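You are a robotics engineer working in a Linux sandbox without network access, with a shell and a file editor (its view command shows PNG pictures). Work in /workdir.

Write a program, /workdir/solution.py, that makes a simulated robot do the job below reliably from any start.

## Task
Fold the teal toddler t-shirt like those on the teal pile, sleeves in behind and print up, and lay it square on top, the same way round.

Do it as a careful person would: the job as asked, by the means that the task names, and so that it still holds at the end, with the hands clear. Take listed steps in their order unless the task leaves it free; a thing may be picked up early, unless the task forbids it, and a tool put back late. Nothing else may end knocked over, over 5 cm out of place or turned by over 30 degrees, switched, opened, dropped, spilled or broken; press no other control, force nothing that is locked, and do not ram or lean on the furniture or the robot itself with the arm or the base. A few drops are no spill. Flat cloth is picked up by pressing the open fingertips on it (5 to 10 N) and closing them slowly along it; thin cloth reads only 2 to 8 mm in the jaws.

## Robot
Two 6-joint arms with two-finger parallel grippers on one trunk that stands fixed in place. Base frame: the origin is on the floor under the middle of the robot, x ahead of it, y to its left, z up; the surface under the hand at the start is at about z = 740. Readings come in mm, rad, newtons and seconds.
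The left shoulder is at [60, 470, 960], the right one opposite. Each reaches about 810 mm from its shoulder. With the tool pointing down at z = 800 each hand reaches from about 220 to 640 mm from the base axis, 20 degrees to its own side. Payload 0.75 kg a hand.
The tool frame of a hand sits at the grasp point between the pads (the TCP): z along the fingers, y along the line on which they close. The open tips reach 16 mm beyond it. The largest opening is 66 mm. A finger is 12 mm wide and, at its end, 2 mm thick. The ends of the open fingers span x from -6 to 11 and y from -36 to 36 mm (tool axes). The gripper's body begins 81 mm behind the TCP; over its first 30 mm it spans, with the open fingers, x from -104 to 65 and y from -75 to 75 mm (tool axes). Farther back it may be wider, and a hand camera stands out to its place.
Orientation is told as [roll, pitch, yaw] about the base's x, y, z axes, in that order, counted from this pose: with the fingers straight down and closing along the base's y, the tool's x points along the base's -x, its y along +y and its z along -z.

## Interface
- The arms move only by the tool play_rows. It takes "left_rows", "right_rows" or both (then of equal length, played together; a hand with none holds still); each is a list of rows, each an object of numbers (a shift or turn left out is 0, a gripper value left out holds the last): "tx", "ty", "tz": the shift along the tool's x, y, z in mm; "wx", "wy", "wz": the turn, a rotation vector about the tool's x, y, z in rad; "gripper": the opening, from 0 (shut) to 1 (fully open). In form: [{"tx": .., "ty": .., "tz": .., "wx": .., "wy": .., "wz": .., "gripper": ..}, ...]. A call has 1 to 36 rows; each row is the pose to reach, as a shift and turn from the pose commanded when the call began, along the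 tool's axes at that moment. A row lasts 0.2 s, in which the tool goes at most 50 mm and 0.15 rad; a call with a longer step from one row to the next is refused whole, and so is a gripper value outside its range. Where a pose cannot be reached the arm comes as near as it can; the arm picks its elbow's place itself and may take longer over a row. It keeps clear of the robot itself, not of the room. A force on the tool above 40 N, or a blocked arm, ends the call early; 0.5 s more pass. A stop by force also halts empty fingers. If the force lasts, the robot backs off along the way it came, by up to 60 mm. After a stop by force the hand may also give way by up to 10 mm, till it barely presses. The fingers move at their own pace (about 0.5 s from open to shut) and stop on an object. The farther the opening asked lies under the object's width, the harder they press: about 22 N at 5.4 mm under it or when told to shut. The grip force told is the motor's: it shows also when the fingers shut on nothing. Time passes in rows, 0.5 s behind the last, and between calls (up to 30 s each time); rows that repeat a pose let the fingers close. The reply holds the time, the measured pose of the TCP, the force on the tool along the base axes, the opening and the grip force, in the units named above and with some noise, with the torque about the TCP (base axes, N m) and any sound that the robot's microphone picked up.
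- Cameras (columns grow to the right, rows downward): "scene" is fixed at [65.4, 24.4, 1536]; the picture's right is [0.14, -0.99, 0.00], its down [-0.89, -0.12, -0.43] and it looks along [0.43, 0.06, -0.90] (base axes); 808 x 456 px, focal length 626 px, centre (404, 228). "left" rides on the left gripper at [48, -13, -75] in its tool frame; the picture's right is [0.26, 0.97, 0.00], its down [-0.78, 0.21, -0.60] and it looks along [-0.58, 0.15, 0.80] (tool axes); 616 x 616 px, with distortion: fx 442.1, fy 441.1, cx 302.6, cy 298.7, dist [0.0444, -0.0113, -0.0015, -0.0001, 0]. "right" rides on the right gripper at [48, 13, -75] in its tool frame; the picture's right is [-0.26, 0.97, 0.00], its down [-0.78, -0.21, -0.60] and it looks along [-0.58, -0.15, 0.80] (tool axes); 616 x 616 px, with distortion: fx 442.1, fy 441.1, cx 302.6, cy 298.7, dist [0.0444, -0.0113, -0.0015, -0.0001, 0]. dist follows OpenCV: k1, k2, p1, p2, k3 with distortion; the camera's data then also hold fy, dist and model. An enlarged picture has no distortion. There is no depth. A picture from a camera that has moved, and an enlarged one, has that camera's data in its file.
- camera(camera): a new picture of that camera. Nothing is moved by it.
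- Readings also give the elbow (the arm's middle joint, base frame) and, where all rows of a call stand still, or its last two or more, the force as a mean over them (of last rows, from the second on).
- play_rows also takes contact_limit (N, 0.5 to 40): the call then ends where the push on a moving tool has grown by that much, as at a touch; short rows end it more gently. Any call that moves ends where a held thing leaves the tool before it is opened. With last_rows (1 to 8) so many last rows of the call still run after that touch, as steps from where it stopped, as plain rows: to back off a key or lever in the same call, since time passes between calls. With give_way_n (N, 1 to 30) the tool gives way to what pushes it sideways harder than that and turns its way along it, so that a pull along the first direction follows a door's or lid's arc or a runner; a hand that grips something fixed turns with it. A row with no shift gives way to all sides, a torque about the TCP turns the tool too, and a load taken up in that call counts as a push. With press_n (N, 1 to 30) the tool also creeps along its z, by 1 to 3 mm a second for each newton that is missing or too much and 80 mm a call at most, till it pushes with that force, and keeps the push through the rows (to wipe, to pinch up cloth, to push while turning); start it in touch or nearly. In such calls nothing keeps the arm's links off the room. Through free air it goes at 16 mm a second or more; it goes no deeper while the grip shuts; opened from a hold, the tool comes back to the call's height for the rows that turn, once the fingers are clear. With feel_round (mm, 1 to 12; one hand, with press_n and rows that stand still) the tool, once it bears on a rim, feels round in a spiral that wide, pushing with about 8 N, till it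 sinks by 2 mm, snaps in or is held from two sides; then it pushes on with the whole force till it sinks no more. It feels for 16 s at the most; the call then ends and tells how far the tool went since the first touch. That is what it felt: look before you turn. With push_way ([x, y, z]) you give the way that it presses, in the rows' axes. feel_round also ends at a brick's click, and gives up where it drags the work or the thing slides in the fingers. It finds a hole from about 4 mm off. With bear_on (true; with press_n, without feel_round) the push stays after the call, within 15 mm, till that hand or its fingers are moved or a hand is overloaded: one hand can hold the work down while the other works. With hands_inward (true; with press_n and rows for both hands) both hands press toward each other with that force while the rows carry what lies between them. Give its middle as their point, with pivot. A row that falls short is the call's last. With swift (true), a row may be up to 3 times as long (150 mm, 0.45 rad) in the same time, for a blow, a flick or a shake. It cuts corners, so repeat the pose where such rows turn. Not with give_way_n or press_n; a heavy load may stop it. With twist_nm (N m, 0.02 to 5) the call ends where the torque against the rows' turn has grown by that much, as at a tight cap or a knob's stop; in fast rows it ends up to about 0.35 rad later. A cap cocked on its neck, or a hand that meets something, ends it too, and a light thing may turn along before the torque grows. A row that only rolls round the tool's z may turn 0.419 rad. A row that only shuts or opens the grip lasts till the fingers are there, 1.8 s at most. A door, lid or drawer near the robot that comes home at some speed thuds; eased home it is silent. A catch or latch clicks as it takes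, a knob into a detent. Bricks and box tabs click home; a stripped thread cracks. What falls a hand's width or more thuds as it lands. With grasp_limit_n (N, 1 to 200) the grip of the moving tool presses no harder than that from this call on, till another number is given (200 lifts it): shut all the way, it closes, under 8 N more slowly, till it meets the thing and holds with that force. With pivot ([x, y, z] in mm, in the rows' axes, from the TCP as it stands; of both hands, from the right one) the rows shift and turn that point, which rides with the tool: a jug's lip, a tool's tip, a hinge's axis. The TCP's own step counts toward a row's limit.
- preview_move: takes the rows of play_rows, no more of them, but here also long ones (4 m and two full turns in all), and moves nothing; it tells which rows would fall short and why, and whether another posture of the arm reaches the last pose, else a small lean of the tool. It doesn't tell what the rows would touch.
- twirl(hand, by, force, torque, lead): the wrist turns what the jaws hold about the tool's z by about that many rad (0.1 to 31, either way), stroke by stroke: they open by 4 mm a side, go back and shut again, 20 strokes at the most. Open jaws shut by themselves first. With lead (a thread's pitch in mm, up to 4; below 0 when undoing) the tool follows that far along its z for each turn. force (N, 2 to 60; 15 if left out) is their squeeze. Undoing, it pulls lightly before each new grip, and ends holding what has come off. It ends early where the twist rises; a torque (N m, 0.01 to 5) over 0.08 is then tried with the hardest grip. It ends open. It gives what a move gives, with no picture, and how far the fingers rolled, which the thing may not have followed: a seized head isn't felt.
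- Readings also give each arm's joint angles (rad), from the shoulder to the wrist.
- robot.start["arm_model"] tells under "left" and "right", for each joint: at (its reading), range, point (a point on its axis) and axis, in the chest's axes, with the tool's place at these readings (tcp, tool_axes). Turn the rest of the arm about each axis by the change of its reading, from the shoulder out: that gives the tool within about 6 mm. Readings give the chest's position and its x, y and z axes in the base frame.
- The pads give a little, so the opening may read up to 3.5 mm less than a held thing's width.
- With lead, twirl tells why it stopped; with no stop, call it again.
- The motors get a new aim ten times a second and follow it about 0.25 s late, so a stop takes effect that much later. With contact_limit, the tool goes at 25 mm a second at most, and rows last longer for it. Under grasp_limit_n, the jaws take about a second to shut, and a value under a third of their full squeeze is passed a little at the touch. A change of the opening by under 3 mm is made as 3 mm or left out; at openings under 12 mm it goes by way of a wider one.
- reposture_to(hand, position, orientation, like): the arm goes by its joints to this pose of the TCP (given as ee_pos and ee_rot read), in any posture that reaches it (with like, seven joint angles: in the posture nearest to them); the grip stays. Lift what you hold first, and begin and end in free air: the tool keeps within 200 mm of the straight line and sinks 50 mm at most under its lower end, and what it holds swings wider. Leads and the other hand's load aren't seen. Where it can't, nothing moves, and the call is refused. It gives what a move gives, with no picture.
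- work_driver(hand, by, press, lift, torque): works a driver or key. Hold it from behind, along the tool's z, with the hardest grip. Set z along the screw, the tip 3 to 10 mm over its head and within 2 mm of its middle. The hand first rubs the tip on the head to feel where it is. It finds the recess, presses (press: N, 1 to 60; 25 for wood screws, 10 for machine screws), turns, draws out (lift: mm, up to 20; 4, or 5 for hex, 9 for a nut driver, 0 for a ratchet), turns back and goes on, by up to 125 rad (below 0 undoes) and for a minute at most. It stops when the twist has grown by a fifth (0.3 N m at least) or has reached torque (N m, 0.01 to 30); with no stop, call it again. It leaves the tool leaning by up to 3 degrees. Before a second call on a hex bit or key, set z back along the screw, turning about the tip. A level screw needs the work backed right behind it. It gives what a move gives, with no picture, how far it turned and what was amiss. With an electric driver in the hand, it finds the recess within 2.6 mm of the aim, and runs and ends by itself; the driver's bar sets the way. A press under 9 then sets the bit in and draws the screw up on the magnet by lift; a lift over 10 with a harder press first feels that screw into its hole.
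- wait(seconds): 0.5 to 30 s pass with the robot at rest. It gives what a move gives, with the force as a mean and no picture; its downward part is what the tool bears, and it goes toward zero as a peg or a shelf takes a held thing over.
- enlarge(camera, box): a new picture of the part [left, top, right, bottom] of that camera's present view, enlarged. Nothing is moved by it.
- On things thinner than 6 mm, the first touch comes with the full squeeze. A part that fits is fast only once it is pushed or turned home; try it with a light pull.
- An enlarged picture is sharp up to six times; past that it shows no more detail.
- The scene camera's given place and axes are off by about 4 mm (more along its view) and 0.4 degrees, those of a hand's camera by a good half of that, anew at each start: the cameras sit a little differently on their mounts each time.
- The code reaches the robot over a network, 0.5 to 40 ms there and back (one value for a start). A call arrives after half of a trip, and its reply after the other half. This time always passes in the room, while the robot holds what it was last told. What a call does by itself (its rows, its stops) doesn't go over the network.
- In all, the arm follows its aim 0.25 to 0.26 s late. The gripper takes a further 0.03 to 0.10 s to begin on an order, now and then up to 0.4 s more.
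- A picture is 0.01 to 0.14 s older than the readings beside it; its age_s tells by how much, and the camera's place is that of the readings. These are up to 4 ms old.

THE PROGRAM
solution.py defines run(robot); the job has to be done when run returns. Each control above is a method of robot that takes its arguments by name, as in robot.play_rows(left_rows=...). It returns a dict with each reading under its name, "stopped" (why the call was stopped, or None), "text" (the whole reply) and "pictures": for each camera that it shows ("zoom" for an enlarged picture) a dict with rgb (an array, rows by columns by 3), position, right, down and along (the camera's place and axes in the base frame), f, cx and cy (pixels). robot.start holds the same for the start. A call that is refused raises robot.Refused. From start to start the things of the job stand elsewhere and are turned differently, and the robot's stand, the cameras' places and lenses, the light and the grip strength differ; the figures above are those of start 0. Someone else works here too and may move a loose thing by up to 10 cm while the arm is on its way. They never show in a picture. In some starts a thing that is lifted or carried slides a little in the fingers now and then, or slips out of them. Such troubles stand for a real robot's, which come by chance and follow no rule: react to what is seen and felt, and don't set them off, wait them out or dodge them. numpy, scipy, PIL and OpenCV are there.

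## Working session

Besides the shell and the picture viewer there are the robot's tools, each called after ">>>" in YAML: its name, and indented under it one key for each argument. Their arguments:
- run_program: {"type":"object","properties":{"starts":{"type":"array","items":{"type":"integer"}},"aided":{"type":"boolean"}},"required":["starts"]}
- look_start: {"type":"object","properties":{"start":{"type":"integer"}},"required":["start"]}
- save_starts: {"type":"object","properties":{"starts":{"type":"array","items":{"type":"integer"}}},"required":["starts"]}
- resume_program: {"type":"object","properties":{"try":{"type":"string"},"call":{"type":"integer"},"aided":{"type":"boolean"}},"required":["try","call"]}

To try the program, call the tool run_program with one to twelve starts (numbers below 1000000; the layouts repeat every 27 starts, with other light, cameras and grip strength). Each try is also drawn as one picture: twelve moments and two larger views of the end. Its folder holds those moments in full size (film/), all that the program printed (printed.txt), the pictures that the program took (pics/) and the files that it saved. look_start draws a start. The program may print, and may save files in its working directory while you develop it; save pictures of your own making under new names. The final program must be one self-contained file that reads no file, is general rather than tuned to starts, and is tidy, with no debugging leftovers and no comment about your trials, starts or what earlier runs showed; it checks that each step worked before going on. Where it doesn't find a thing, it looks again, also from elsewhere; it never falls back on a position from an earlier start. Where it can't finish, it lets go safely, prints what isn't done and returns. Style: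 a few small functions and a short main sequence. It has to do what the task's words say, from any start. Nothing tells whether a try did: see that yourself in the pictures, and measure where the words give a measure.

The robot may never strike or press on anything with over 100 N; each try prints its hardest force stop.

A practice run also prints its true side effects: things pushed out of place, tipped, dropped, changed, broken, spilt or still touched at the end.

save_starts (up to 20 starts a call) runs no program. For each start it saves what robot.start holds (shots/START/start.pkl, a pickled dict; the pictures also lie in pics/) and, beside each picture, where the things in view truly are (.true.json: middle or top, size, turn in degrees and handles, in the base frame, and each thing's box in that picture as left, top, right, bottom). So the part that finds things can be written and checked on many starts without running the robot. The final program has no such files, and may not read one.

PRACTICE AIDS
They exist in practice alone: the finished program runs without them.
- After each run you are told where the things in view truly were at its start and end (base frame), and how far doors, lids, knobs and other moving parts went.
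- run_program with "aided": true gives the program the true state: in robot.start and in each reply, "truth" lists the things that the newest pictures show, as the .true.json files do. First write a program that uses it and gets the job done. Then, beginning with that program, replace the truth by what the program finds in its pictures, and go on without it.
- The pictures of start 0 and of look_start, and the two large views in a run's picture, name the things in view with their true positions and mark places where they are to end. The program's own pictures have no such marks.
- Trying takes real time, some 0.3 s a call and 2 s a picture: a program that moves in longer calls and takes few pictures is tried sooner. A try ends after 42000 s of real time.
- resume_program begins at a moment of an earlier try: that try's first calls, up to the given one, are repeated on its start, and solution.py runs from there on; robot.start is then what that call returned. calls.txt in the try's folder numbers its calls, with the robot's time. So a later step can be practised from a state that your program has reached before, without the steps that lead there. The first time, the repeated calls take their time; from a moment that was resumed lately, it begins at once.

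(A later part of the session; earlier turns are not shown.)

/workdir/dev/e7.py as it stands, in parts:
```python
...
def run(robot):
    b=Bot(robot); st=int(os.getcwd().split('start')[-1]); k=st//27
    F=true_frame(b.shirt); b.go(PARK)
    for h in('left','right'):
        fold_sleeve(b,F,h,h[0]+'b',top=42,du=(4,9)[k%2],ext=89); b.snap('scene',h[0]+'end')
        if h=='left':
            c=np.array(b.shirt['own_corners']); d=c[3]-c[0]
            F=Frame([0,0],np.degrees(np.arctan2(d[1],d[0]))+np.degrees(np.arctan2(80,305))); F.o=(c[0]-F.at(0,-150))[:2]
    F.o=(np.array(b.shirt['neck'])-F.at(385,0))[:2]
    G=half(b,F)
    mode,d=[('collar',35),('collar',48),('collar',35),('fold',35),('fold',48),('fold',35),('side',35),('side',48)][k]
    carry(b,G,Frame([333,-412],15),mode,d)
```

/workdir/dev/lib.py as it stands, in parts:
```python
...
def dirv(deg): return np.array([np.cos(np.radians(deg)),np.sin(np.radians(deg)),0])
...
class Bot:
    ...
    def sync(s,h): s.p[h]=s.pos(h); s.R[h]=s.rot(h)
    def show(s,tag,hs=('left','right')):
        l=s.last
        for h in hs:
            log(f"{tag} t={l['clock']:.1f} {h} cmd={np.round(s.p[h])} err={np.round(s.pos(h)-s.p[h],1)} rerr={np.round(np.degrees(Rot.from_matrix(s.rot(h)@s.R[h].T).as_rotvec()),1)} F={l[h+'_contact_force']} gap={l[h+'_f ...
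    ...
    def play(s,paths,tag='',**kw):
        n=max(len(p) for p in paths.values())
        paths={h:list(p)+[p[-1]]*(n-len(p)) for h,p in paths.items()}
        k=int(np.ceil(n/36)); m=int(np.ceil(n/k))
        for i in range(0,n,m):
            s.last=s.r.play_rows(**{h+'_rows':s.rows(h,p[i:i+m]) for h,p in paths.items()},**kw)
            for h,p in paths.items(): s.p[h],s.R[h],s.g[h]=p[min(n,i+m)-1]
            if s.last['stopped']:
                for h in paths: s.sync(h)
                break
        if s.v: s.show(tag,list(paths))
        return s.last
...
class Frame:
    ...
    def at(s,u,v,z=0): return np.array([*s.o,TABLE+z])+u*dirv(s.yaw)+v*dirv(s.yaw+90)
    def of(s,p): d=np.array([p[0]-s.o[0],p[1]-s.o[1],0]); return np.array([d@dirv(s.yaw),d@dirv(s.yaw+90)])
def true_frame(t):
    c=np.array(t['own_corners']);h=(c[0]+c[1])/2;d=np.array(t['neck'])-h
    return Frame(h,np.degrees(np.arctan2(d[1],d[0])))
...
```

```bash
cd /workdir; cat dev/vis.py; echo -----; cat dev/grid.py; echo ----; cut -c1-400 runs/010_start13/log.txt | tail -60; cat runs/010_start13/calls.txt | cut -c1-160
```

```text
import numpy as np, cv2, json
def load(path):
    pic=json.load(open(path[:-4]+'.json'))
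    for k in('position','right','down','along'): pic[k]=np.array(pic[k],float)
    pic['rgb']=cv2.imread(path)[:,:,::-1].copy()
    return pic
def project(pic,P):
    d=np.asarray(P,float)-pic['position']
    z=np.maximum(d@pic['along'],1e-3); x=d@pic['right']/z; y=d@pic['down']/z
    if 'dist' in pic:
        k1,k2,p1,p2,k3=pic['dist']; r=np.minimum(x*x+y*y,2.5); s=1+k1*r+k2*r*r+k3*r**3
        x,y=x*s+2*p1*x*y+p2*(r+2*x*x),y*s+p1*(r+2*y*y)+2*p2*x*y
    return np.stack([pic['cx']+pic['f']*x,pic['cy']+pic.get('fy',pic['f'])*y],-1)
def top(pic,z=742,x=(720,140),y=(450,-680),res=1):
    X,Y=np.meshgrid(np.arange(x[0],x[1],-res),np.arange(y[0],y[1],-res),indexing='ij')
    uv=project(pic,np.stack([X,Y,np.full(X.shape,z)],-1)).astype(np.float32)-0.5
    return cv2.remap(pic['rgb'],uv[...,0],uv[...,1],cv2.INTER_CUBIC)
def local(pic,o,yaw,z=742,u=(450,-50),v=(260,-260),res=1,grid=True):
    U,V=np.meshgrid(np.arange(u[0],u[1],-res),np.arange(v[0],v[1],-res),indexing='ij')
    c,s=np.cos(yaw),np.sin(yaw)
    uv=project(pic,np.stack([o[0]+c*U-s*V,o[1]+s*U+c*V,np.full(U.shape,z)],-1)).astype(np.float32)-0.5
    im=cv2.remap(pic['rgb'],uv[...,0],uv[...,1],cv2.INTER_CUBIC)
    if grid:
        for a in range(-500,500,50):
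            r=int((u[0]-a)/res); q=int((v[0]-a)/res)
            cv2.line(im,(0,r),(8,r),(255,255,0),1); cv2.putText(im,str(a),(10,r+4),0,0.35,(255,255,0))
            cv2.line(im,(q,0),(q,8),(255,255,0),1); cv2.putText(im,str(a),(q-10,20),0,0.35,(255,255,0))
        for a in(-90,0,90):
            q=int((v[0]-a)/res); im[::4,q]=(255,0,255)
    return im
def save(im,name='/workdir/m.png'): cv2.imwrite(name,np.ascontiguousarray(im[:,:,::-1]))
import pickle
from scipy.optimize import least_squares
from scipy.spatial.transform import Rotation as Rot
def shot(run,name):
    r=pickle.load(open(f'/workdir/runs/{run}/{name}.pkl','rb')); pic=r['pic']; pic['rgb']=cv2.imread(f'/workdir/runs/{run}/{name}.png')[:,:,::-1].copy()
    return r,pic
def axes(pic):
    A=np.stack([pic['right'],pic['down'],pic['along']],1); u,_,v=np.linalg.svd(A); return u@v
def rays(pic,uv):
    K=np.array([[pic['f'],0,pic['cx']],[0,pic.get('fy',pic['f']),pic['cy']],[0,0,1]])
    n=cv2.undistortPoints(np.asarray(uv,float).reshape(-1,1,2),K,np.asarray(pic.get('dist',np.zeros(5)),float)).reshape(-1,2)
    return np.c_[n,np.ones(len(n))]
def masks(rgb):
    f=cv2.GaussianBlur(rgb.astype(np.float32),(0,0),1.0); R,G,B=f[...,0],f[...,1],f[...,2]
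    t=(G-R)/(G+R+8); w=(R-B)/(R+B+8)
    return t,w
def edge_points(pic,n=400):
    t,w=masks(pic['rgb']); teal=(t>0.10).astype(np.uint8); wood=((w>0.13)&(t<0)).astype(np.uint8)
    teal=cv2.morphologyEx(teal,cv2.MORPH_OPEN,np.ones((3,3)))
    wood=cv2.dilate(cv2.erode(wood,np.ones((5,5))),np.ones((13,13)))
    e=(teal>0)&(cv2.erode(teal,np.ones((3,3)),borderValue=1)==0)&(wood>0)
    v,u=np.nonzero(e); k=np.linspace(0,len(u)-1,min(n,len(u))).astype(int)
    return np.c_[u[k],v[k]]+0.5
HALF=np.array([(0,150.1),(232.7,150.3),(217.2,188.2),(297.1,238.5),(307.7,228.9),(336,179.8),(354.7,142.1),(388.2,61.6),(398.9,49.9),(389,32.4),(384.6,11.6)])
OUT=np.vstack([HALF,HALF[::-1]*[1,-1]])
def poly_dist(P,poly):
    a=poly; d=np.roll(poly,-1,0)-a
    t=np.clip(((P[:,None]-a)*d).sum(-1)/(d*d).sum(-1),0,1); r=P[:,None]-a-t[...,None]*d
    D=np.hypot(r[...,0],r[...,1]); k=D.argmin(1); i=np.arange(len(P))
    return D[i,k]*np.sign(d[k,0]*r[i,k,1]-d[k,1]*r[i,k,0])
def tframe(t):
    c=np.array(t['own_corners']);h=(c[0]+c[1])[:2]/2;d=np.array(t['neck'])[:2]-h
    return h,np.arctan2(d[1],d[0])
def to_frame(P,o,yaw):
    c,s=np.cos(yaw),np.sin(yaw); return (P[:,:2]-o)@np.array([[c,-s],[s,c]])
def fk(m,q):
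    R=np.eye(3); t=np.zeros(3)
    for p,a,d in zip(m['point'],m['axis'],np.array(q)-m['at']):
        Q=Rot.from_rotvec(np.array(a)*d).as_matrix(); t=t+R@(p-Q@p); R=R@Q
    return R@m['tcp']+t+[0,0,960], R@np.array(m['tool_axes']).T
def ik(m,p,R):
    f=lambda q:(lambda P,Q:np.r_[P-p,200*Rot.from_matrix(Q@R.T).as_rotvec(),q[2]])(*fk(m,q))
    return least_squares(f,m['at']).x
-----
import sys; sys.path.insert(0,'/workdir/dev')
from vis import *
import os
def tile(run,n,size,cx,cy,half,z=748):
    if not os.path.exists(f'/workdir/runs/{run}/{n}.pkl'): im=np.zeros((size,size,3),np.uint8)
    else:
        r,p=shot(run,n)
        if r['cam']=='scene':
            t=[t for t in r.get('truth',[]) if 'toddler' in t['name']]
            if cx is None: x,y=t[0]['centre'][:2]
            else: x,y=cx,cy
            im=top(p,z,(x+half,x-half),(y+half,y-half),2*half/size)
        else: im=p['rgb'][::-1,::-1]
    im=cv2.resize(np.ascontiguousarray(im),(size,size),interpolation=cv2.INTER_AREA)
    cv2.putText(im,run.split('start')[-1]+' '+n,(4,14),0,0.5,(255,255,0),1)
    return im
if __name__=='__main__':
    a=sys.argv; runs=[f'{a[1]}_start{s}' for s in a[2].split(',')]; names=a[3].split(','); cols=int(a[4]); size=int(a[5]); half=int(a[6]) if len(a)>6 else 230
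    cx,cy=(float(a[7]),float(a[8])) if len(a)>8 else (None,None)
    ims=[tile(r,n,size,cx,cy,half) for r in runs for n in names]
    while len(ims)%cols: ims.append(np.zeros_like(ims[0]))
    save(np.vstack([np.hstack(ims[i:i+cols]) for i in range(0,len(ims),cols)]))
----
 t=2.5 left cmd=[330. 430. 930.] err=[ 0.  -2.3 -2.4] rerr=[-0.3  0.7 -0.2] F=[11.1, -1.9, 1.0] gap=40.1 gf=0.1  
 t=2.5 right cmd=[ 330. -560.  950.] err=[ 1.3  1.5 -0.2] rerr=[ 0.9 -0.2  0.1] F=[1.7, 0.4, 2.0] gap=40.0 gf=0.0  
above t=4.8 left cmd=[514. 220. 754.] err=[1.6 0.8 6. ] rerr=[-0.1  0.1 -0.3] F=[-12.8, 7.4, 4.0] gap=34.2 gf=0.0  
press t=6.0 left cmd=[512. 219. 728.] err=[ 6.9 -2.2 13.5] rerr=[-0.6 -1.  -0.2] F=[-4.5, 2.8, 10.4] gap=33.8 gf=0.2  
pinch t=7.5 left cmd=[521. 204. 728.] err=[ 6.7 -1.7 13.9] rerr=[-0.7 -1.2  0.1] F=[-13.4, 9.3, 11.2] gap=3.1 gf=31.5  
fold t=10.6 left cmd=[528.  15. 752.] err=[ 2.7 -0.1  6.7] rerr=[-0.1 -0.1  0.5] F=[-0.3, 1.0, 3.4] gap=2.7 gf=31.5  
rel t=14.7 left cmd=[330. 430. 930.] err=[ 5.1 -4.7 -2.1] rerr=[-0.7 -0.1 -0.3] F=[9.7, -2.1, -1.4] gap=38.8 gf=0.1  
truth lend [[258.0, -136.0, 742.0], [256.0, 89.0, 747.0], [552.0, -20.0, 756.0], [565.0, -210.0, 742.0]] [638.0, 22.0, 742.0] 763.0
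above t=17.6 right cmd=[ 519. -185.  754.] err=[1.5 1.8 6.9] rerr=[ 0.6 -0.2  0.1] F=[-2.6, -2.3, 4.2] gap=34.0 gf=0.0  
press t=18.7 right cmd=[ 517. -187.  728.] err=[ 3.9  3.5 12.2] rerr=[ 0.7 -0.5  0. ] F=[3.4, 1.7, 11.9] gap=34.3 gf=1.1  
pinch t=20.3 right cmd=[ 526. -172.  728.] err=[ 5.3  1.6 12.5] rerr=[ 1.1 -0.9 -0.1] F=[-15.1, -11.0, 7.5] gap=3.2 gf=26.7  
fold t=23.6 right cmd=[528.  19. 752.] err=[4.7 0.3 7.4] rerr=[ 0.2 -0.3 -0.6] F=[-1.3, -1.1, 5.0] gap=3.1 gf=25.9  
rel t=28.5 right cmd=[ 330. -560.  950.] err=[ 0.4  5.9 -8.8] rerr=[ 1.7  1.  -0. ] F=[1.8, 0.6, -7.7] gap=40.1 gf=0.1  
truth rend [[260.0, -54.0, 747.0], [257.0, 88.0, 747.0], [546.0, -16.0, 754.0], [568.0, 48.0, 755.0]] [637.0, 13.0, 742.0] 769.0
above t=31.1 left cmd=[  5.  60. 754.] err=[ 98.9 113.6  83.7] rerr=[  5.1  -4.4 -26.9] F=[-1.5, 8.6, 3.4] gap=35.9 gf=0.0  left hand out of reach, approached as far as the arm can: row 10 (row 10: the arm would meet the robot's body; short by 6.0 mm and 0.017 rad)
above t=31.1 right cmd=[  7. -76. 754.] err=[  94.6 -143.2   84.4] rerr=[-4.5 -4.3 25. ] F=[-1.9, -8.2, 1.9] gap=37.2 gf=0.1  left hand out of reach, approached as far as the arm can: row 10 (row 10: the arm would meet the robot's body; short by 6.0 mm and 0.017 rad)
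press t=32.3 left cmd=[-94. -54. 728.] err=[196.8 225.1 109.7] rerr=[  4.9  -4.5 -27. ] F=[-1.1, 8.7, 1.8] gap=32.8 gf=0.0  left hand out of reach, approached as far as the arm can: row 1 (row 1: the arm would meet the robot's body; short by 7.0 mm and 0.0 rad) | right hand out of reach, approached as far as the arm can: r
press t=32.3 right cmd=[-87.  67. 728.] err=[ 187.5 -283.5  109.6] rerr=[-4.4 -4.2 25.3] F=[-0.6, -8.0, 2.9] gap=34.2 gf=0.1  left hand out of reach, approached as far as the arm can: row 1 (row 1: the arm would meet the robot's body; short by 7.0 mm and 0.0 rad) | right hand out of reach, approached as far as the arm can: r
pinch t=33.8 left cmd=[-77. -54. 728.] err=[195.1 215.9 110.3] rerr=[  4.7  -4.8 -26.9] F=[-2.7, 9.7, 0.7] gap=0.0 gf=24.9  
pinch t=33.8 right cmd=[-70.  67. 728.] err=[ 184.5 -275.5  112.8] rerr=[-3.9 -4.6 25.4] F=[-3.9, -8.0, -0.1] gap=0.0 gf=25.7  
raise t=37.0 left cmd=[ 67.  61. 900.] err=[210.8 126.8 125. ] rerr=[  4.6  -4.6 -27. ] F=[-7.0, 7.1, -5.4] gap=0.0 gf=25.3  
raise t=37.0 right cmd=[ 69. -75. 900.] err=[ 214.3 -192.8  131. ] rerr=[-4.  -4.3 25.2] F=[-6.5, -5.6, -5.2] gap=0.0 gf=25.8  
truth raised [[260.0, -54.0, 747.0], [257.0, 88.0, 747.0], [546.0, -16.0, 754.0], [568.0, 48.0, 755.0]] [637.0, 13.0, 742.0] 769.0
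neck [640.23051806   8.87104248]
over t=39.8 left cmd=[609.  80. 762.] err=[-117.    12.2  248.2] rerr=[ 14.8   4.7 -26.1] F=[-11.6, 6.8, -3.6] gap=0.0 gf=24.6  left hand out of reach, approached as far as the arm can: row 11 (row 11: the arm is stretched; short by 25.0 mm and 0.0 rad)
over t=39.8 right cmd=[611. -56. 762.] err=[-96.9 -94.3 250.6] rerr=[-18.8   8.5  24.1] F=[-19.6, -11.3, -7.9] gap=0.0 gf=25.6  left hand out of reach, approached as far as the arm can: row 11 (row 11: the arm is stretched; short by 25.0 mm and 0.0 rad)
truth over [[260.0, -54.0, 747.0], [257.0, 88.0, 747.0], [546.0, -16.0, 754.0], [568.0, 48.0, 755.0]] [637.0, 13.0, 742.0] 769.0
rel t=41.9 left cmd=[330. 430. 930.] err=[ 194.1 -352.7   86.9] rerr=[-21.7   8.6  60.7] F=[-8.1, 5.5, -1.5] gap=21.9 gf=0.0  left hand out of reach, approached as far as the arm can: row 5 (row 5: the arm is stretched; short by 21.0 mm and 0.0 rad)
rel t=41.9 right cmd=[ 330. -560.  950.] err=[219.5 431.4  85.4] rerr=[ 23.8   9.1 -59.5] F=[-8.3, -4.1, -2.6] gap=21.9 gf=0.1  left hand out of reach, approached as far as the arm can: row 5 (row 5: the arm is stretched; short by 21.0 mm and 0.0 rad)
truth half [[260.0, -54.0, 747.0], [257.0, 88.0, 747.0], [546.0, -16.0, 754.0], [568.0, 48.0, 755.0]] [637.0, 13.0, 742.0] 769.0
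above t=42.8 right cmd=[627.  13. 754.] err=[ -73.9 -139.4  280.6] rerr=[   4.7   51.6 -140.3] F=[-7.8, -3.9, -0.5] gap=41.0 gf=0.0  right hand out of reach, approached as far as the arm can: row 1 (row 1: the arm is stretched; short by 41.0 mm and 0.087 rad)
press t=46.5 right cmd=[700. 152. 728.] err=[-148.1 -382.   167.1] rerr=[   1.5   51.4 -140.8] F=[19.1, 6.4, -0.1] gap=49.0 gf=0.1  
pinch t=48.1 right cmd=[676. 152. 728.] err=[-101.3 -373.7  191.6] rerr=[   4.5   51.5 -140.5] F=[-18.4, -5.6, -3.1] gap=0.0 gf=26.3  
lift t=50.2 right cmd=[497.  10. 960.] err=[  75.7 -151.3   54.1] rerr=[  14.3   30.2 -148. ] F=[-4.9, -1.6, 0.5] gap=0.0 gf=25.3  right hand out of reach, approached as far as the arm can: row 8 (row 8: the arm is stretched; short by 20.0 mm and 0.0 rad)
truth hang [[260.0, -54.0, 747.0], [257.0, 88.0, 747.0], [546.0, -16.0, 754.0], [568.0, 48.0, 755.0]] [637.0, 13.0, 742.0] 769.0
carry t=51.0 right cmd=[ 256. -433.  960.] err=[315.7 291.5  49.8] rerr=[23.  -7.  14.9] F=[1.8, -0.7, 2.2] gap=0.0 gf=25.3  right hand out of reach, approached as far as the arm can: row 1 (row 1: the arm is stretched; short by 22.0 mm and 0.122 rad)
truth there [[260.0, -54.0, 747.0], [257.0, 88.0, 747.0], [546.0, -16.0, 754.0], [568.0, 48.0, 755.0]] [637.0, 13.0, 742.0] 769.0
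lay t=52.1 right cmd=[ 389. -397.  792.] err=[184.4 269.  188.6] rerr=[ 37.4 -42.8   6.7] F=[-10.0, -4.3, -4.4] gap=0.0 gf=25.7  right hand out of reach, approached as far as the arm can: row 3 (row 3: the arm is stretched; short by 15.0 mm and 0.07 rad)
truth laid [[260.0, -54.0, 747.0], [257.0, 88.0, 747.0], [546.0, -16.0, 754.0], [568.0, 48.0, 755.0]] [637.0, 13.0, 742.0] 769.0
rel t=53.2 right cmd=[ 200. -700. 1000.] err=[373.7 572.4 -10.4] rerr=[23.9 -3.7 -0.4] F=[-9.4, -5.9, -1.4] gap=26.0 gf=0.0  right hand out of reach, approached as far as the arm can: row 2 (row 2: the arm is stretched; short by 8.0 mm and 0.0 rad)
truth end [[260.0, -54.0, 747.0], [257.0, 88.0, 747.0], [546.0, -16.0, 754.0], [568.0, 48.0, 755.0]] [637.0, 13.0, 742.0] 769.0
1 2.5 s play_rows
2 4.8 s play_rows
3 6.0 s play_rows
4 6.0 s camera
5 7.5 s play_rows
6 7.5 s camera
7 10.6 s play_rows
8 14.7 s play_rows
9 14.7 s camera
10 17.6 s play_rows
11 18.7 s play_rows
12 18.7 s camera
13 20.3 s play_rows
14 20.3 s camera
15 23.6 s play_rows
16 28.5 s play_rows
17 28.5 s camera
18 31.1 s play_rows
19 32.3 s play_rows
20 32.3 s camera
21 32.3 s camera
22 33.8 s play_rows
23 33.8 s camera
24 33.9 s camera
25 37.0 s play_rows
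26 37.0 s camera
27 39.8 s play_rows
28 39.8 s camera
29 41.9 s play_rows
30 41.9 s camera
31 42.8 s play_rows
32 46.5 s play_rows
33 46.5 s camera
34 48.1 s play_rows
35 48.1 s camera
36 50.2 s play_rows
37 50.2 s camera
38 50.2 s camera
39 51.0 s play_rows
40 51.0 s camera
41 52.1 s play_rows
42 52.1 s camera
43 52.1 s camera
44 53.2 s play_rows
45 53.2 s camera
```

```bash
cd /workdir; python3 - <<'E'
s=open('dev/lib.py').read()
s=s.replace("""            if s.last['stopped']:
                for h in paths: s.sync(h)
                break
""","""            if s.last['stopped'] or 'out of reach' in s.last['text']:
                s.show('SHORT '+tag,list(paths))
                for h in paths: s.sync(h)
                break
""")
s=s.replace("def true_frame(t):","""def frame_through(p,u,v,yaw):
    return Frame(np.array(p[:2])-(u*dirv(yaw)+v*dirv(yaw+90))[:2],yaw)
def true_frame(t):""")
open('dev/lib.py','w').write(s)
s=open('dev/e7.py').read()
s=s.replace("F.o=(np.array(b.shirt['neck'])-F.at(385,0))[:2]","F=frame_through(b.shirt['neck'],385,0,F.yaw)")
open('dev/e7.py','w').write(s)
E
cat dev/lib.py dev/e7.py > solution.py; python3 -c "import ast;ast.parse(open('solution.py').read())"; nproc; cat shots/13/pics/*scene.true.json | head -c 1500
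```

```text
2
{"time_s": 0.0, "things": [{"name": "teal toddler t-shirt", "centre": [460.0, 15.0, 742.0], "corners": [[254.0, 164.0, 742.0], [256.0, -137.0, 742.0], [562.0, -214.0, 743.0], [559.0, 246.0, 743.0]], "top_z": 748.0, "own_corners": [[256.0, -137.0, 742.0], [254.0, 164.0, 742.0], [559.0, 246.0, 743.0], [562.0, -214.0, 743.0]], "lies_open": 1.0, "neck": [640.0, 16.0, 742.0], "box": [288, 124, 593, 442]}, {"name": "folded teal t-shirt", "centre": [333.0, -415.0, 770.0], "size": [180.0, 199.0, 20.0], "yaw": -75.0, "tilt": 0, "foot_top_z": [760.0, 781.0]}, {"name": "folded teal t-shirt", "centre": [336.0, -405.0, 750.0], "size": [180.0, 199.0, 20.0], "yaw": -77.0, "tilt": 0, "foot_top_z": [737.0, 762.0]}]}
```

>>> run_program:
  starts: [13,40,67,94,121,148,175,202]
  aided: true

```text
start 13: the program crashed; ended at 54 s after 34 calls; force stops 0; side effects: none; picture: runs/011_start13/film.png
truly, at the start (base frame, mm): teal toddler t-shirt middle [460.0, 15.0, 742.0], its own corners (two of the hem, then the upper outer ends) [[256.0, -137.0, 742.0], [254.0, 164.0, 742.0], [559.0, 246.0, 743.0], [562.0, -214.0, 743.0]], the middle of its top edge [640.0, 16.0, 742.0], 100% lying open; folded teal t-shirt middle [333.0, -415.0, 770.0], turned -75.0 degrees; folded teal t-shirt middle [336.0, -405.0, 750.0], turned -77.0 degrees
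truly, at the end (base frame, mm): teal toddler t-shirt middle [536.0, 16.0, 752.0], its own corners (two of the hem, then the upper outer ends) [[628.0, -30.0, 763.0], [617.0, 92.0, 764.0], [559.0, -13.0, 750.0], [569.0, 47.0, 751.0]], the middle of its top edge [635.0, 14.0, 742.0], 29% lying open
Traceback (most recent call last):
  File "solution.py", line 184, in run
    carry(b,G,Frame([333,-412],15),mode,d)
    ~~~~~^^^^^^^^^^^^^^^^^^^^^^^^^^^^^^^^^
  File "solution.py", line 160, in carry
    pinch(b,{h:(e,n,d,R)},margin=14,name='c')
    ~~~~~^^^^^^^^^^^^^^^^^^^^^^^^^^^^^^^^^^^^
  File "solution.py", line 106, in pinch
    b.play({h:[(mid[h]-sink*UP-n*k*(d+margin)/2,R,g*(d+margin)) for k,g in((.25,.75),(.5,.5),(.75,.25),(1,0),(1,0))] for h,(e,n,d,R) in specs.items()},tag='pinch')
    ~~~~~~^^^^^^^^^^^^^^^^^^^^^^^^^^^^^^^^^^^^^^^^^^^^^^^^^^^^^^^^^^^^^^^^^^^^^^^^^^^^^^^^^^^^^^^^^^^^^^^^^^^^^^^^^^^^^^^^^^^^^^^^^^^^^^^^^^^^^^^^^^^^^^^^^^^^^^^^^
  File "solution.py", line 53, in play
    s.last=s.r.play_rows(**{h+'_rows':s.rows(h,p[i:i+m]) for h,p in paths.items()},**kw)
           ~~~~~~~~~~~~~^^^^^^^^^^^^^^^^^^^^^^^^^^^^^^^^^^^^^^^^^^^^^^^^^^^^^^^^^^^^^^^^
Refused: row 1 steps farther than a row can; nothing moved

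start 40: the program crashed; ended at 63 s after 34 calls; force stops 0; side effects: none; picture: runs/011_start40/film.png
truly, at the start (base frame, mm): teal toddler t-shirt middle [460.0, 15.0, 742.0], its own corners (two of the hem, then the upper outer ends) [[256.0, -137.0, 742.0], [254.0, 164.0, 742.0], [559.0, 246.0, 743.0], [562.0, -214.0, 743.0]], the middle of its top edge [640.0, 16.0, 742.0], 100% lying open; folded teal t-shirt middle [333.0, -415.0, 770.0], turned -75.0 degrees; folded teal t-shirt middle [336.0, -405.0, 750.0], turned -77.0 degrees
truly, at the end (base frame, mm): teal toddler t-shirt middle [534.0, 13.0, 752.0], its own corners (two of the hem, then the upper outer ends) [[627.0, -41.0, 760.0], [620.0, 81.0, 756.0], [557.0, -9.0, 753.0], [563.0, 41.0, 749.0]], the middle of its top edge [628.0, 12.0, 742.0], 28% lying open; folded teal t-shirt middle [336.0, -405.0, 750.0], turned -77.0 degrees; folded teal t-shirt middle [333.0, -415.0, 770.0], turned -75.0 degrees
Traceback (most recent call last):
  File "solution.py", line 184, in run
    carry(b,G,Frame([333,-412],15),mode,d)
    ~~~~~^^^^^^^^^^^^^^^^^^^^^^^^^^^^^^^^^
  File "solution.py", line 160, in carry
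    pinch(b,{h:(e,n,d,R)},margin=14,name='c')
    ~~~~~^^^^^^^^^^^^^^^^^^^^^^^^^^^^^^^^^^^^
  File "solution.py", line 106, in pinch
    b.play({h:[(mid[h]-sink*UP-n*k*(d+margin)/2,R,g*(d+margin)) for k,g in((.25,.75),(.5,.5),(.75,.25),(1,0),(1,0))] for h,(e,n,d,R) in specs.items()},tag='pinch')
    ~~~~~~^^^^^^^^^^^^^^^^^^^^^^^^^^^^^^^^^^^^^^^^^^^^^^^^^^^^^^^^^^^^^^^^^^^^^^^^^^^^^^^^^^^^^^^^^^^^^^^^^^^^^^^^^^^^^^^^^^^^^^^^^^^^^^^^^^^^^^^^^^^^^^^^^^^^^^^^^
  File "solution.py", line 53, in play
    s.last=s.r.play_rows(**{h+'_rows':s.rows(h,p[i:i+m]) for h,p in paths.items()},**kw)
           ~~~~~~~~~~~~~^^^^^^^^^^^^^^^^^^^^^^^^^^^^^^^^^^^^^^^^^^^^^^^^^^^^^^^^^^^^^^^^
Refused: row 1 steps farther than a row can; nothing moved

start 67: the program crashed; ended at 56 s after 34 calls; force stops 0; side effects: none; picture: runs/011_start67/film.png
truly, at the start (base frame, mm): teal toddler t-shirt middle [460.0, 15.0, 742.0], its own corners (two of the hem, then the upper outer ends) [[256.0, -137.0, 742.0], [254.0, 164.0, 742.0], [559.0, 246.0, 743.0], [563.0, -214.0, 743.0]], the middle of its top edge [640.0, 17.0, 742.0], 100% lying open; folded teal t-shirt middle [333.0, -415.0, 770.0], turned -75.0 degrees
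truly, at the end (base frame, mm): teal toddler t-shirt middle [531.0, 14.0, 752.0], its own corners (two of the hem, then the upper outer ends) [[621.0, -44.0, 757.0], [620.0, 82.0, 762.0], [545.0, -13.0, 753.0], [560.0, 44.0, 752.0]], the middle of its top edge [629.0, 15.0, 742.0], 28% lying open; folded teal t-shirt middle [337.0, -405.0, 750.0], turned -77.0 degrees; folded teal t-shirt middle [333.0, -415.0, 770.0], turned -75.0 degrees
Traceback (most recent call last):
  File "solution.py", line 184, in run
    carry(b,G,Frame([333,-412],15),mode,d)
    ~~~~~^^^^^^^^^^^^^^^^^^^^^^^^^^^^^^^^^
  File "solution.py", line 160, in carry
    pinch(b,{h:(e,n,d,R)},margin=14,name='c')
    ~~~~~^^^^^^^^^^^^^^^^^^^^^^^^^^^^^^^^^^^^
  File "solution.py", line 106, in pinch
    b.play({h:[(mid[h]-sink*UP-n*k*(d+margin)/2,R,g*(d+margin)) for k,g in((.25,.75),(.5,.5),(.75,.25),(1,0),(1,0))] for h,(e,n,d,R) in specs.items()},tag='pinch')
    ~~~~~~^^^^^^^^^^^^^^^^^^^^^^^^^^^^^^^^^^^^^^^^^^^^^^^^^^^^^^^^^^^^^^^^^^^^^^^^^^^^^^^^^^^^^^^^^^^^^^^^^^^^^^^^^^^^^^^^^^^^^^^^^^^^^^^^^^^^^^^^^^^^^^^^^^^^^^^^^
  File "solution.py", line 53, in play
    s.last=s.r.play_rows(**{h+'_rows':s.rows(h,p[i:i+m]) for h,p in paths.items()},**kw)
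           ~~~~~~~~~~~~~^^^^^^^^^^^^^^^^^^^^^^^^^^^^^^^^^^^^^^^^^^^^^^^^^^^^^^^^^^^^^^^^
Refused: row 1 steps farther than a row can; nothing moved

start 94: the program crashed; ended at 51 s after 34 calls; force stops 0; side effects: none; picture: runs/011_start94/film.png
truly, at the start (base frame, mm): teal toddler t-shirt middle [460.0, 15.0, 742.0], its own corners (two of the hem, then the upper outer ends) [[256.0, -137.0, 742.0], [254.0, 164.0, 742.0], [559.0, 246.0, 743.0], [562.0, -214.0, 743.0]], the middle of its top edge [640.0, 16.0, 742.0], 100% lying open; folded teal t-shirt middle [333.0, -415.0, 770.0], turned -75.0 degrees; folded teal t-shirt middle [336.0, -405.0, 750.0], turned -77.0 degrees
truly, at the end (base frame, mm): teal toddler t-shirt middle [536.0, 11.0, 752.0], its own corners (two of the hem, then the upper outer ends) [[626.0, -34.0, 760.0], [613.0, 80.0, 759.0], [565.0, -17.0, 750.0], [570.0, 44.0, 754.0]], the middle of its top edge [633.0, 12.0, 742.0], 29% lying open; folded teal t-shirt middle [336.0, -405.0, 750.0], turned -77.0 degrees; folded teal t-shirt middle [333.0, -415.0, 770.0], turned -75.0 degrees
Traceback (most recent call last):
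  File "solution.py", line 184, in run
    carry(b,G,Frame([333,-412],15),mode,d)
    ~~~~~^^^^^^^^^^^^^^^^^^^^^^^^^^^^^^^^^
  File "solution.py", line 160, in carry
    pinch(b,{h:(e,n,d,R)},margin=14,name='c')
    ~~~~~^^^^^^^^^^^^^^^^^^^^^^^^^^^^^^^^^^^^
  File "solution.py", line 106, in pinch
    b.play({h:[(mid[h]-sink*UP-n*k*(d+margin)/2,R,g*(d+margin)) for k,g in((.25,.75),(.5,.5),(.75,.25),(1,0),(1,0))] for h,(e,n,d,R) in specs.items()},tag='pinch')
    ~~~~~~^^^^^^^^^^^^^^^^^^^^^^^^^^^^^^^^^^^^^^^^^^^^^^^^^^^^^^^^^^^^^^^^^^^^^^^^^^^^^^^^^^^^^^^^^^^^^^^^^^^^^^^^^^^^^^^^^^^^^^^^^^^^^^^^^^^^^^^^^^^^^^^^^^^^^^^^^
  File "solution.py", line 53, in play
    s.last=s.r.play_rows(**{h+'_rows':s.rows(h,p[i:i+m]) for h,p in paths.items()},**kw)
           ~~~~~~~~~~~~~^^^^^^^^^^^^^^^^^^^^^^^^^^^^^^^^^^^^^^^^^^^^^^^^^^^^^^^^^^^^^^^^
Refused: row 1 steps farther than a row can; nothing moved

start 121: the program crashed; ended at 56 s after 34 calls; force stops 0; side effects: none; picture: runs/011_start121/film.png
truly, at the start (base frame, mm): teal toddler t-shirt middle [460.0, 15.0, 742.0], its own corners (two of the hem, then the upper outer ends) [[256.0, -137.0, 742.0], [254.0, 164.0, 742.0], [559.0, 246.0, 743.0], [563.0, -214.0, 743.0]], the middle of its top edge [640.0, 17.0, 742.0], 100% lying open; folded teal t-shirt middle [333.0, -415.0, 770.0], turned -75.0 degrees; folded teal t-shirt middle [337.0, -405.0, 750.0], turned -77.0 degrees
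truly, at the end (base frame, mm): teal toddler t-shirt middle [529.0, 10.0, 752.0], its own corners (two of the hem, then the upper outer ends) [[629.0, -37.0, 764.0], [600.0, 92.0, 762.0], [552.0, -27.0, 751.0], [551.0, 55.0, 755.0]], the middle of its top edge [630.0, 13.0, 742.0], 29% lying open; folded teal t-shirt middle [337.0, -405.0, 750.0], turned -77.0 degrees; folded teal t-shirt middle [333.0, -415.0, 770.0], turned -75.0 degrees
Traceback (most recent call last):
  File "solution.py", line 184, in run
    carry(b,G,Frame([333,-412],15),mode,d)
    ~~~~~^^^^^^^^^^^^^^^^^^^^^^^^^^^^^^^^^
  File "solution.py", line 160, in carry
    pinch(b,{h:(e,n,d,R)},margin=14,name='c')
    ~~~~~^^^^^^^^^^^^^^^^^^^^^^^^^^^^^^^^^^^^
  File "solution.py", line 106, in pinch
    b.play({h:[(mid[h]-sink*UP-n*k*(d+margin)/2,R,g*(d+margin)) for k,g in((.25,.75),(.5,.5),(.75,.25),(1,0),(1,0))] for h,(e,n,d,R) in specs.items()},tag='pinch')
    ~~~~~~^^^^^^^^^^^^^^^^^^^^^^^^^^^^^^^^^^^^^^^^^^^^^^^^^^^^^^^^^^^^^^^^^^^^^^^^^^^^^^^^^^^^^^^^^^^^^^^^^^^^^^^^^^^^^^^^^^^^^^^^^^^^^^^^^^^^^^^^^^^^^^^^^^^^^^^^^
  File "solution.py", line 53, in play
    s.last=s.r.play_rows(**{h+'_rows':s.rows(h,p[i:i+m]) for h,p in paths.items()},**kw)
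           ~~~~~~~~~~~~~^^^^^^^^^^^^^^^^^^^^^^^^^^^^^^^^^^^^^^^^^^^^^^^^^^^^^^^^^^^^^^^^
Refused: row 1 steps farther than a row can; nothing moved

start 148: the program crashed; ended at 52 s after 34 calls; force stops 0; side effects: none; picture: runs/011_start148/film.png
truly, at the start (base frame, mm): teal toddler t-shirt middle [460.0, 15.0, 742.0], its own corners (two of the hem, then the upper outer ends) [[256.0, -137.0, 742.0], [254.0, 164.0, 742.0], [559.0, 246.0, 743.0], [562.0, -214.0, 743.0]], the middle of its top edge [640.0, 16.0, 742.0], 100% lying open; folded teal t-shirt middle [333.0, -415.0, 770.0], turned -75.0 degrees; folded teal t-shirt middle [336.0, -405.0, 750.0], turned -77.0 degrees
truly, at the end (base frame, mm): teal toddler t-shirt middle [534.0, 10.0, 752.0], its own corners (two of the hem, then the upper outer ends) [[623.0, -43.0, 755.0], [619.0, 73.0, 756.0], [557.0, -12.0, 754.0], [566.0, 41.0, 750.0]], the middle of its top edge [629.0, 13.0, 742.0], 29% lying open; folded teal t-shirt middle [336.0, -405.0, 750.0], turned -77.0 degrees; folded teal t-shirt middle [333.0, -415.0, 770.0], turned -75.0 degrees
Traceback (most recent call last):
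  File "solution.py", line 184, in run
    carry(b,G,Frame([333,-412],15),mode,d)
    ~~~~~^^^^^^^^^^^^^^^^^^^^^^^^^^^^^^^^^
  File "solution.py", line 160, in carry
    pinch(b,{h:(e,n,d,R)},margin=14,name='c')
    ~~~~~^^^^^^^^^^^^^^^^^^^^^^^^^^^^^^^^^^^^
  File "solution.py", line 106, in pinch
    b.play({h:[(mid[h]-sink*UP-n*k*(d+margin)/2,R,g*(d+margin)) for k,g in((.25,.75),(.5,.5),(.75,.25),(1,0),(1,0))] for h,(e,n,d,R) in specs.items()},tag='pinch')
    ~~~~~~^^^^^^^^^^^^^^^^^^^^^^^^^^^^^^^^^^^^^^^^^^^^^^^^^^^^^^^^^^^^^^^^^^^^^^^^^^^^^^^^^^^^^^^^^^^^^^^^^^^^^^^^^^^^^^^^^^^^^^^^^^^^^^^^^^^^^^^^^^^^^^^^^^^^^^^^^
  File "solution.py", line 53, in play
    s.last=s.r.play_rows(**{h+'_rows':s.rows(h,p[i:i+m]) for h,p in paths.items()},**kw)
           ~~~~~~~~~~~~~^^^^^^^^^^^^^^^^^^^^^^^^^^^^^^^^^^^^^^^^^^^^^^^^^^^^^^^^^^^^^^^^
Refused: row 1 steps farther than a row can; nothing moved

start 175: the program crashed; ended at 51 s after 34 calls; force stops 0; side effects: none; picture: runs/011_start175/film.png
truly, at the start (base frame, mm): teal toddler t-shirt middle [460.0, 15.0, 742.0], its own corners (two of the hem, then the upper outer ends) [[256.0, -137.0, 742.0], [254.0, 164.0, 742.0], [559.0, 246.0, 743.0], [562.0, -214.0, 743.0]], the middle of its top edge [640.0, 16.0, 742.0], 100% lying open; folded teal t-shirt middle [333.0, -415.0, 770.0], turned -75.0 degrees; folded teal t-shirt middle [336.0, -405.0, 750.0], turned -77.0 degrees
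truly, at the end (base frame, mm): teal toddler t-shirt middle [529.0, 12.0, 752.0], its own corners (two of the hem, then the upper outer ends) [[618.0, -58.0, 763.0], [619.0, 81.0, 758.0], [546.0, -8.0, 751.0], [552.0, 47.0, 751.0]], the middle of its top edge [626.0, 18.0, 742.0], 29% lying open; folded teal t-shirt middle [336.0, -405.0, 750.0], turned -77.0 degrees; folded teal t-shirt middle [333.0, -415.0, 770.0], turned -75.0 degrees
Traceback (most recent call last):
  File "solution.py", line 184, in run
    carry(b,G,Frame([333,-412],15),mode,d)
    ~~~~~^^^^^^^^^^^^^^^^^^^^^^^^^^^^^^^^^
  File "solution.py", line 160, in carry
    pinch(b,{h:(e,n,d,R)},margin=14,name='c')
    ~~~~~^^^^^^^^^^^^^^^^^^^^^^^^^^^^^^^^^^^^
  File "solution.py", line 106, in pinch
    b.play({h:[(mid[h]-sink*UP-n*k*(d+margin)/2,R,g*(d+margin)) for k,g in((.25,.75),(.5,.5),(.75,.25),(1,0),(1,0))] for h,(e,n,d,R) in specs.items()},tag='pinch')
    ~~~~~~^^^^^^^^^^^^^^^^^^^^^^^^^^^^^^^^^^^^^^^^^^^^^^^^^^^^^^^^^^^^^^^^^^^^^^^^^^^^^^^^^^^^^^^^^^^^^^^^^^^^^^^^^^^^^^^^^^^^^^^^^^^^^^^^^^^^^^^^^^^^^^^^^^^^^^^^^
  File "solution.py", line 53, in play
    s.last=s.r.play_rows(**{h+'_rows':s.rows(h,p[i:i+m]) for h,p in paths.items()},**kw)
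           ~~~~~~~~~~~~~^^^^^^^^^^^^^^^^^^^^^^^^^^^^^^^^^^^^^^^^^^^^^^^^^^^^^^^^^^^^^^^^
Refused: row 1 steps farther than a row can; nothing moved

start 202: the program crashed; ended at 51 s after 34 calls; force stops 0; side effects: none; picture: runs/011_start202/film.png
truly, at the start (base frame, mm): teal toddler t-shirt middle [460.0, 15.0, 742.0], its own corners (two of the hem, then the upper outer ends) [[256.0, -137.0, 742.0], [254.0, 164.0, 742.0], [559.0, 246.0, 743.0], [562.0, -214.0, 743.0]], the middle of its top edge [640.0, 16.0, 742.0], 100% lying open; folded teal t-shirt middle [333.0, -415.0, 770.0], turned -75.0 degrees; folded teal t-shirt middle [336.0, -405.0, 750.0], turned -77.0 degrees
truly, at the end (base frame, mm): teal toddler t-shirt middle [538.0, 11.0, 752.0], its own corners (two of the hem, then the upper outer ends) [[628.0, -41.0, 763.0], [622.0, 68.0, 755.0], [563.0, -13.0, 754.0], [571.0, 36.0, 752.0]], the middle of its top edge [633.0, 10.0, 742.0], 29% lying open; folded teal t-shirt middle [336.0, -405.0, 750.0], turned -77.0 degrees; folded teal t-shirt middle [333.0, -415.0, 770.0], turned -75.0 degrees
Traceback (most recent call last):
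  File "solution.py", line 184, in run
    carry(b,G,Frame([333,-412],15),mode,d)
    ~~~~~^^^^^^^^^^^^^^^^^^^^^^^^^^^^^^^^^
  File "solution.py", line 160, in carry
    pinch(b,{h:(e,n,d,R)},margin=14,name='c')
    ~~~~~^^^^^^^^^^^^^^^^^^^^^^^^^^^^^^^^^^^^
  File "solution.py", line 106, in pinch
    b.play({h:[(mid[h]-sink*UP-n*k*(d+margin)/2,R,g*(d+margin)) for k,g in((.25,.75),(.5,.5),(.75,.25),(1,0),(1,0))] for h,(e,n,d,R) in specs.items()},tag='pinch')
    ~~~~~~^^^^^^^^^^^^^^^^^^^^^^^^^^^^^^^^^^^^^^^^^^^^^^^^^^^^^^^^^^^^^^^^^^^^^^^^^^^^^^^^^^^^^^^^^^^^^^^^^^^^^^^^^^^^^^^^^^^^^^^^^^^^^^^^^^^^^^^^^^^^^^^^^^^^^^^^^
  File "solution.py", line 53, in play
    s.last=s.r.play_rows(**{h+'_rows':s.rows(h,p[i:i+m]) for h,p in paths.items()},**kw)
           ~~~~~~~~~~~~~^^^^^^^^^^^^^^^^^^^^^^^^^^^^^^^^^^^^^^^^^^^^^^^^^^^^^^^^^^^^^^^^
Refused: row 1 steps farther than a row can; nothing moved
```

```bash
cd /workdir; cut -c1-330 runs/011_start13/log.txt | tail -24; python3 dev/grid.py 011 13,40,94,175 rend,raised,over,half 4 400 240 450 10
```

```text
pinch t=20.6 right cmd=[ 528. -172.  728.] err=[ 4.6  1.4 12.5] rerr=[ 0.9 -0.7 -0.2] F=[-14.9, -10.7, 8.9] gap=3.6 gf=26.2  
fold t=23.7 right cmd=[529.  20. 752.] err=[ 4.4 -0.1  8.6] rerr=[ 0.2  0.1 -0.8] F=[2.3, 2.8, 4.7] gap=3.4 gf=25.3  
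rel t=33.2 right cmd=[ 330. -560.  950.] err=[ 0.2  5.4 -8.6] rerr=[1.8 1.  0.2] F=[1.4, 0.3, -6.5] gap=38.4 gf=0.0  
truth rend [[261.0, -54.0, 747.0], [255.0, 80.0, 748.0], [558.0, -7.0, 753.0], [569.0, 47.0, 761.0]] [637.0, 14.0, 742.0] 771.0
above t=36.6 left cmd=[260.  74. 754.] err=[0.7 2.  3.8] rerr=[ 0.1 -0.5  0.1] F=[-3.0, 7.1, 4.7] gap=35.0 gf=0.0  
above t=36.6 right cmd=[263. -62. 754.] err=[-0.1 -1.7  2.8] rerr=[-0.3 -0.2  0. ] F=[-3.4, -8.1, 4.4] gap=35.4 gf=0.2  
press t=37.7 left cmd=[259.  72. 728.] err=[ 7.  -5.8 16.4] rerr=[-1.6 -1.5  0.1] F=[-4.3, 10.9, 20.9] gap=34.9 gf=0.0  
press t=37.7 right cmd=[263. -61. 728.] err=[ 3.   3.1 11.9] rerr=[ 0.7 -0.7  0.1] F=[-5.1, -8.8, 14.4] gap=35.2 gf=0.1  
pinch t=39.2 left cmd=[276.  72. 728.] err=[  2.9 -10.1  17.2] rerr=[-1.7 -1.7 -0.2] F=[-8.9, 8.5, 16.9] gap=3.4 gf=30.2  
pinch t=39.2 right cmd=[280. -60. 728.] err=[ 1.   6.  12.4] rerr=[ 1.3 -1.1  0.4] F=[-8.2, -6.1, 10.4] gap=3.6 gf=32.0  
raise t=41.4 left cmd=[322.  75. 900.] err=[ -3.    2.4 -13.9] rerr=[1.6 0.5 0.2] F=[-0.3, -0.7, -7.9] gap=3.2 gf=28.9  
raise t=41.4 right cmd=[325. -61. 900.] err=[ -5.1  -3.1 -15.6] rerr=[-1.5  1.   0.1] F=[-0.2, 1.3, -6.7] gap=3.6 gf=31.9  
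truth raised [[317.0, -50.0, 895.0], [319.0, 86.0, 896.0], [541.0, -11.0, 752.0], [551.0, 43.0, 762.0]] [621.0, 12.0, 742.0] 906.0
neck [368.95932983  -1.64222428]
over t=44.9 left cmd=[592.  79. 762.] err=[-2.6 -2.3  4. ] rerr=[ 0.5  0.4 -0.1] F=[-19.2, 11.7, 3.6] gap=3.2 gf=29.1  
over t=44.9 right cmd=[596. -57. 762.] err=[-0.3  5.5  6.4] rerr=[ 0.   0.1 -0.1] F=[-2.6, -1.3, 4.2] gap=3.6 gf=31.8  
truth over [[593.0, -41.0, 781.0], [588.0, 86.0, 775.0], [560.0, -13.0, 749.0], [569.0, 46.0, 752.0]] [635.0, 14.0, 742.0] 793.0
rel t=49.6 left cmd=[330. 430. 930.] err=[ 2.9 -4.  -5. ] rerr=[-0.9  0.3  0.3] F=[10.4, -3.1, -1.5] gap=39.6 gf=0.1  
rel t=49.6 right cmd=[ 330. -560.  950.] err=[ 4.6  3.7 -7.3] rerr=[ 1.3  0.4 -0.3] F=[11.6, -3.1, -0.4] gap=39.1 gf=0.1  
truth half [[628.0, -30.0, 763.0], [617.0, 92.0, 764.0], [559.0, -13.0, 750.0], [569.0, 47.0, 751.0]] [635.0, 14.0, 742.0] 776.0
SHORT above t=53.0 right cmd=[625.  14. 754.] err=[ -50.  -105.2   76.7] rerr=[ -1.9   1.3 -17.2] F=[-0.7, -0.6, 1.6] gap=48.1 gf=0.0  right hand out of reach, approached as far as the arm can: row 13 (row 13: joint 2 at its end (1 is at the shoulder); short by 35.0 mm and 0.087 rad)
above t=53.0 right cmd=[575. -91. 831.] err=[0. 0. 0.] rerr=[0. 0. 0.] F=[-0.7, -0.6, 1.6] gap=48.1 gf=0.0  right hand out of reach, approached as far as the arm can: row 13 (row 13: joint 2 at its end (1 is at the shoulder); short by 35.0 mm and 0.087 rad)
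SHORT press t=53.7 right cmd=[674. 119. 728.] err=[-102.8 -210.    95.9] rerr=[-0.4  0.8  0.3] F=[-6.2, -4.1, 2.2] gap=48.1 gf=0.1  right hand out of reach, approached as far as the arm can: row 1 (row 1: joint 2 at its end (1 is at the shoulder); short by 8.0 mm and 0.0 rad)
press t=53.7 right cmd=[572. -91. 824.] err=[0. 0. 0.] rerr=[0. 0. 0.] F=[-6.2, -4.1, 2.2] gap=48.1 gf=0.1  right hand out of reach, approached as far as the arm can: row 1 (row 1: joint 2 at its end (1 is at the shoulder); short by 8.0 mm and 0.0 rad)
```

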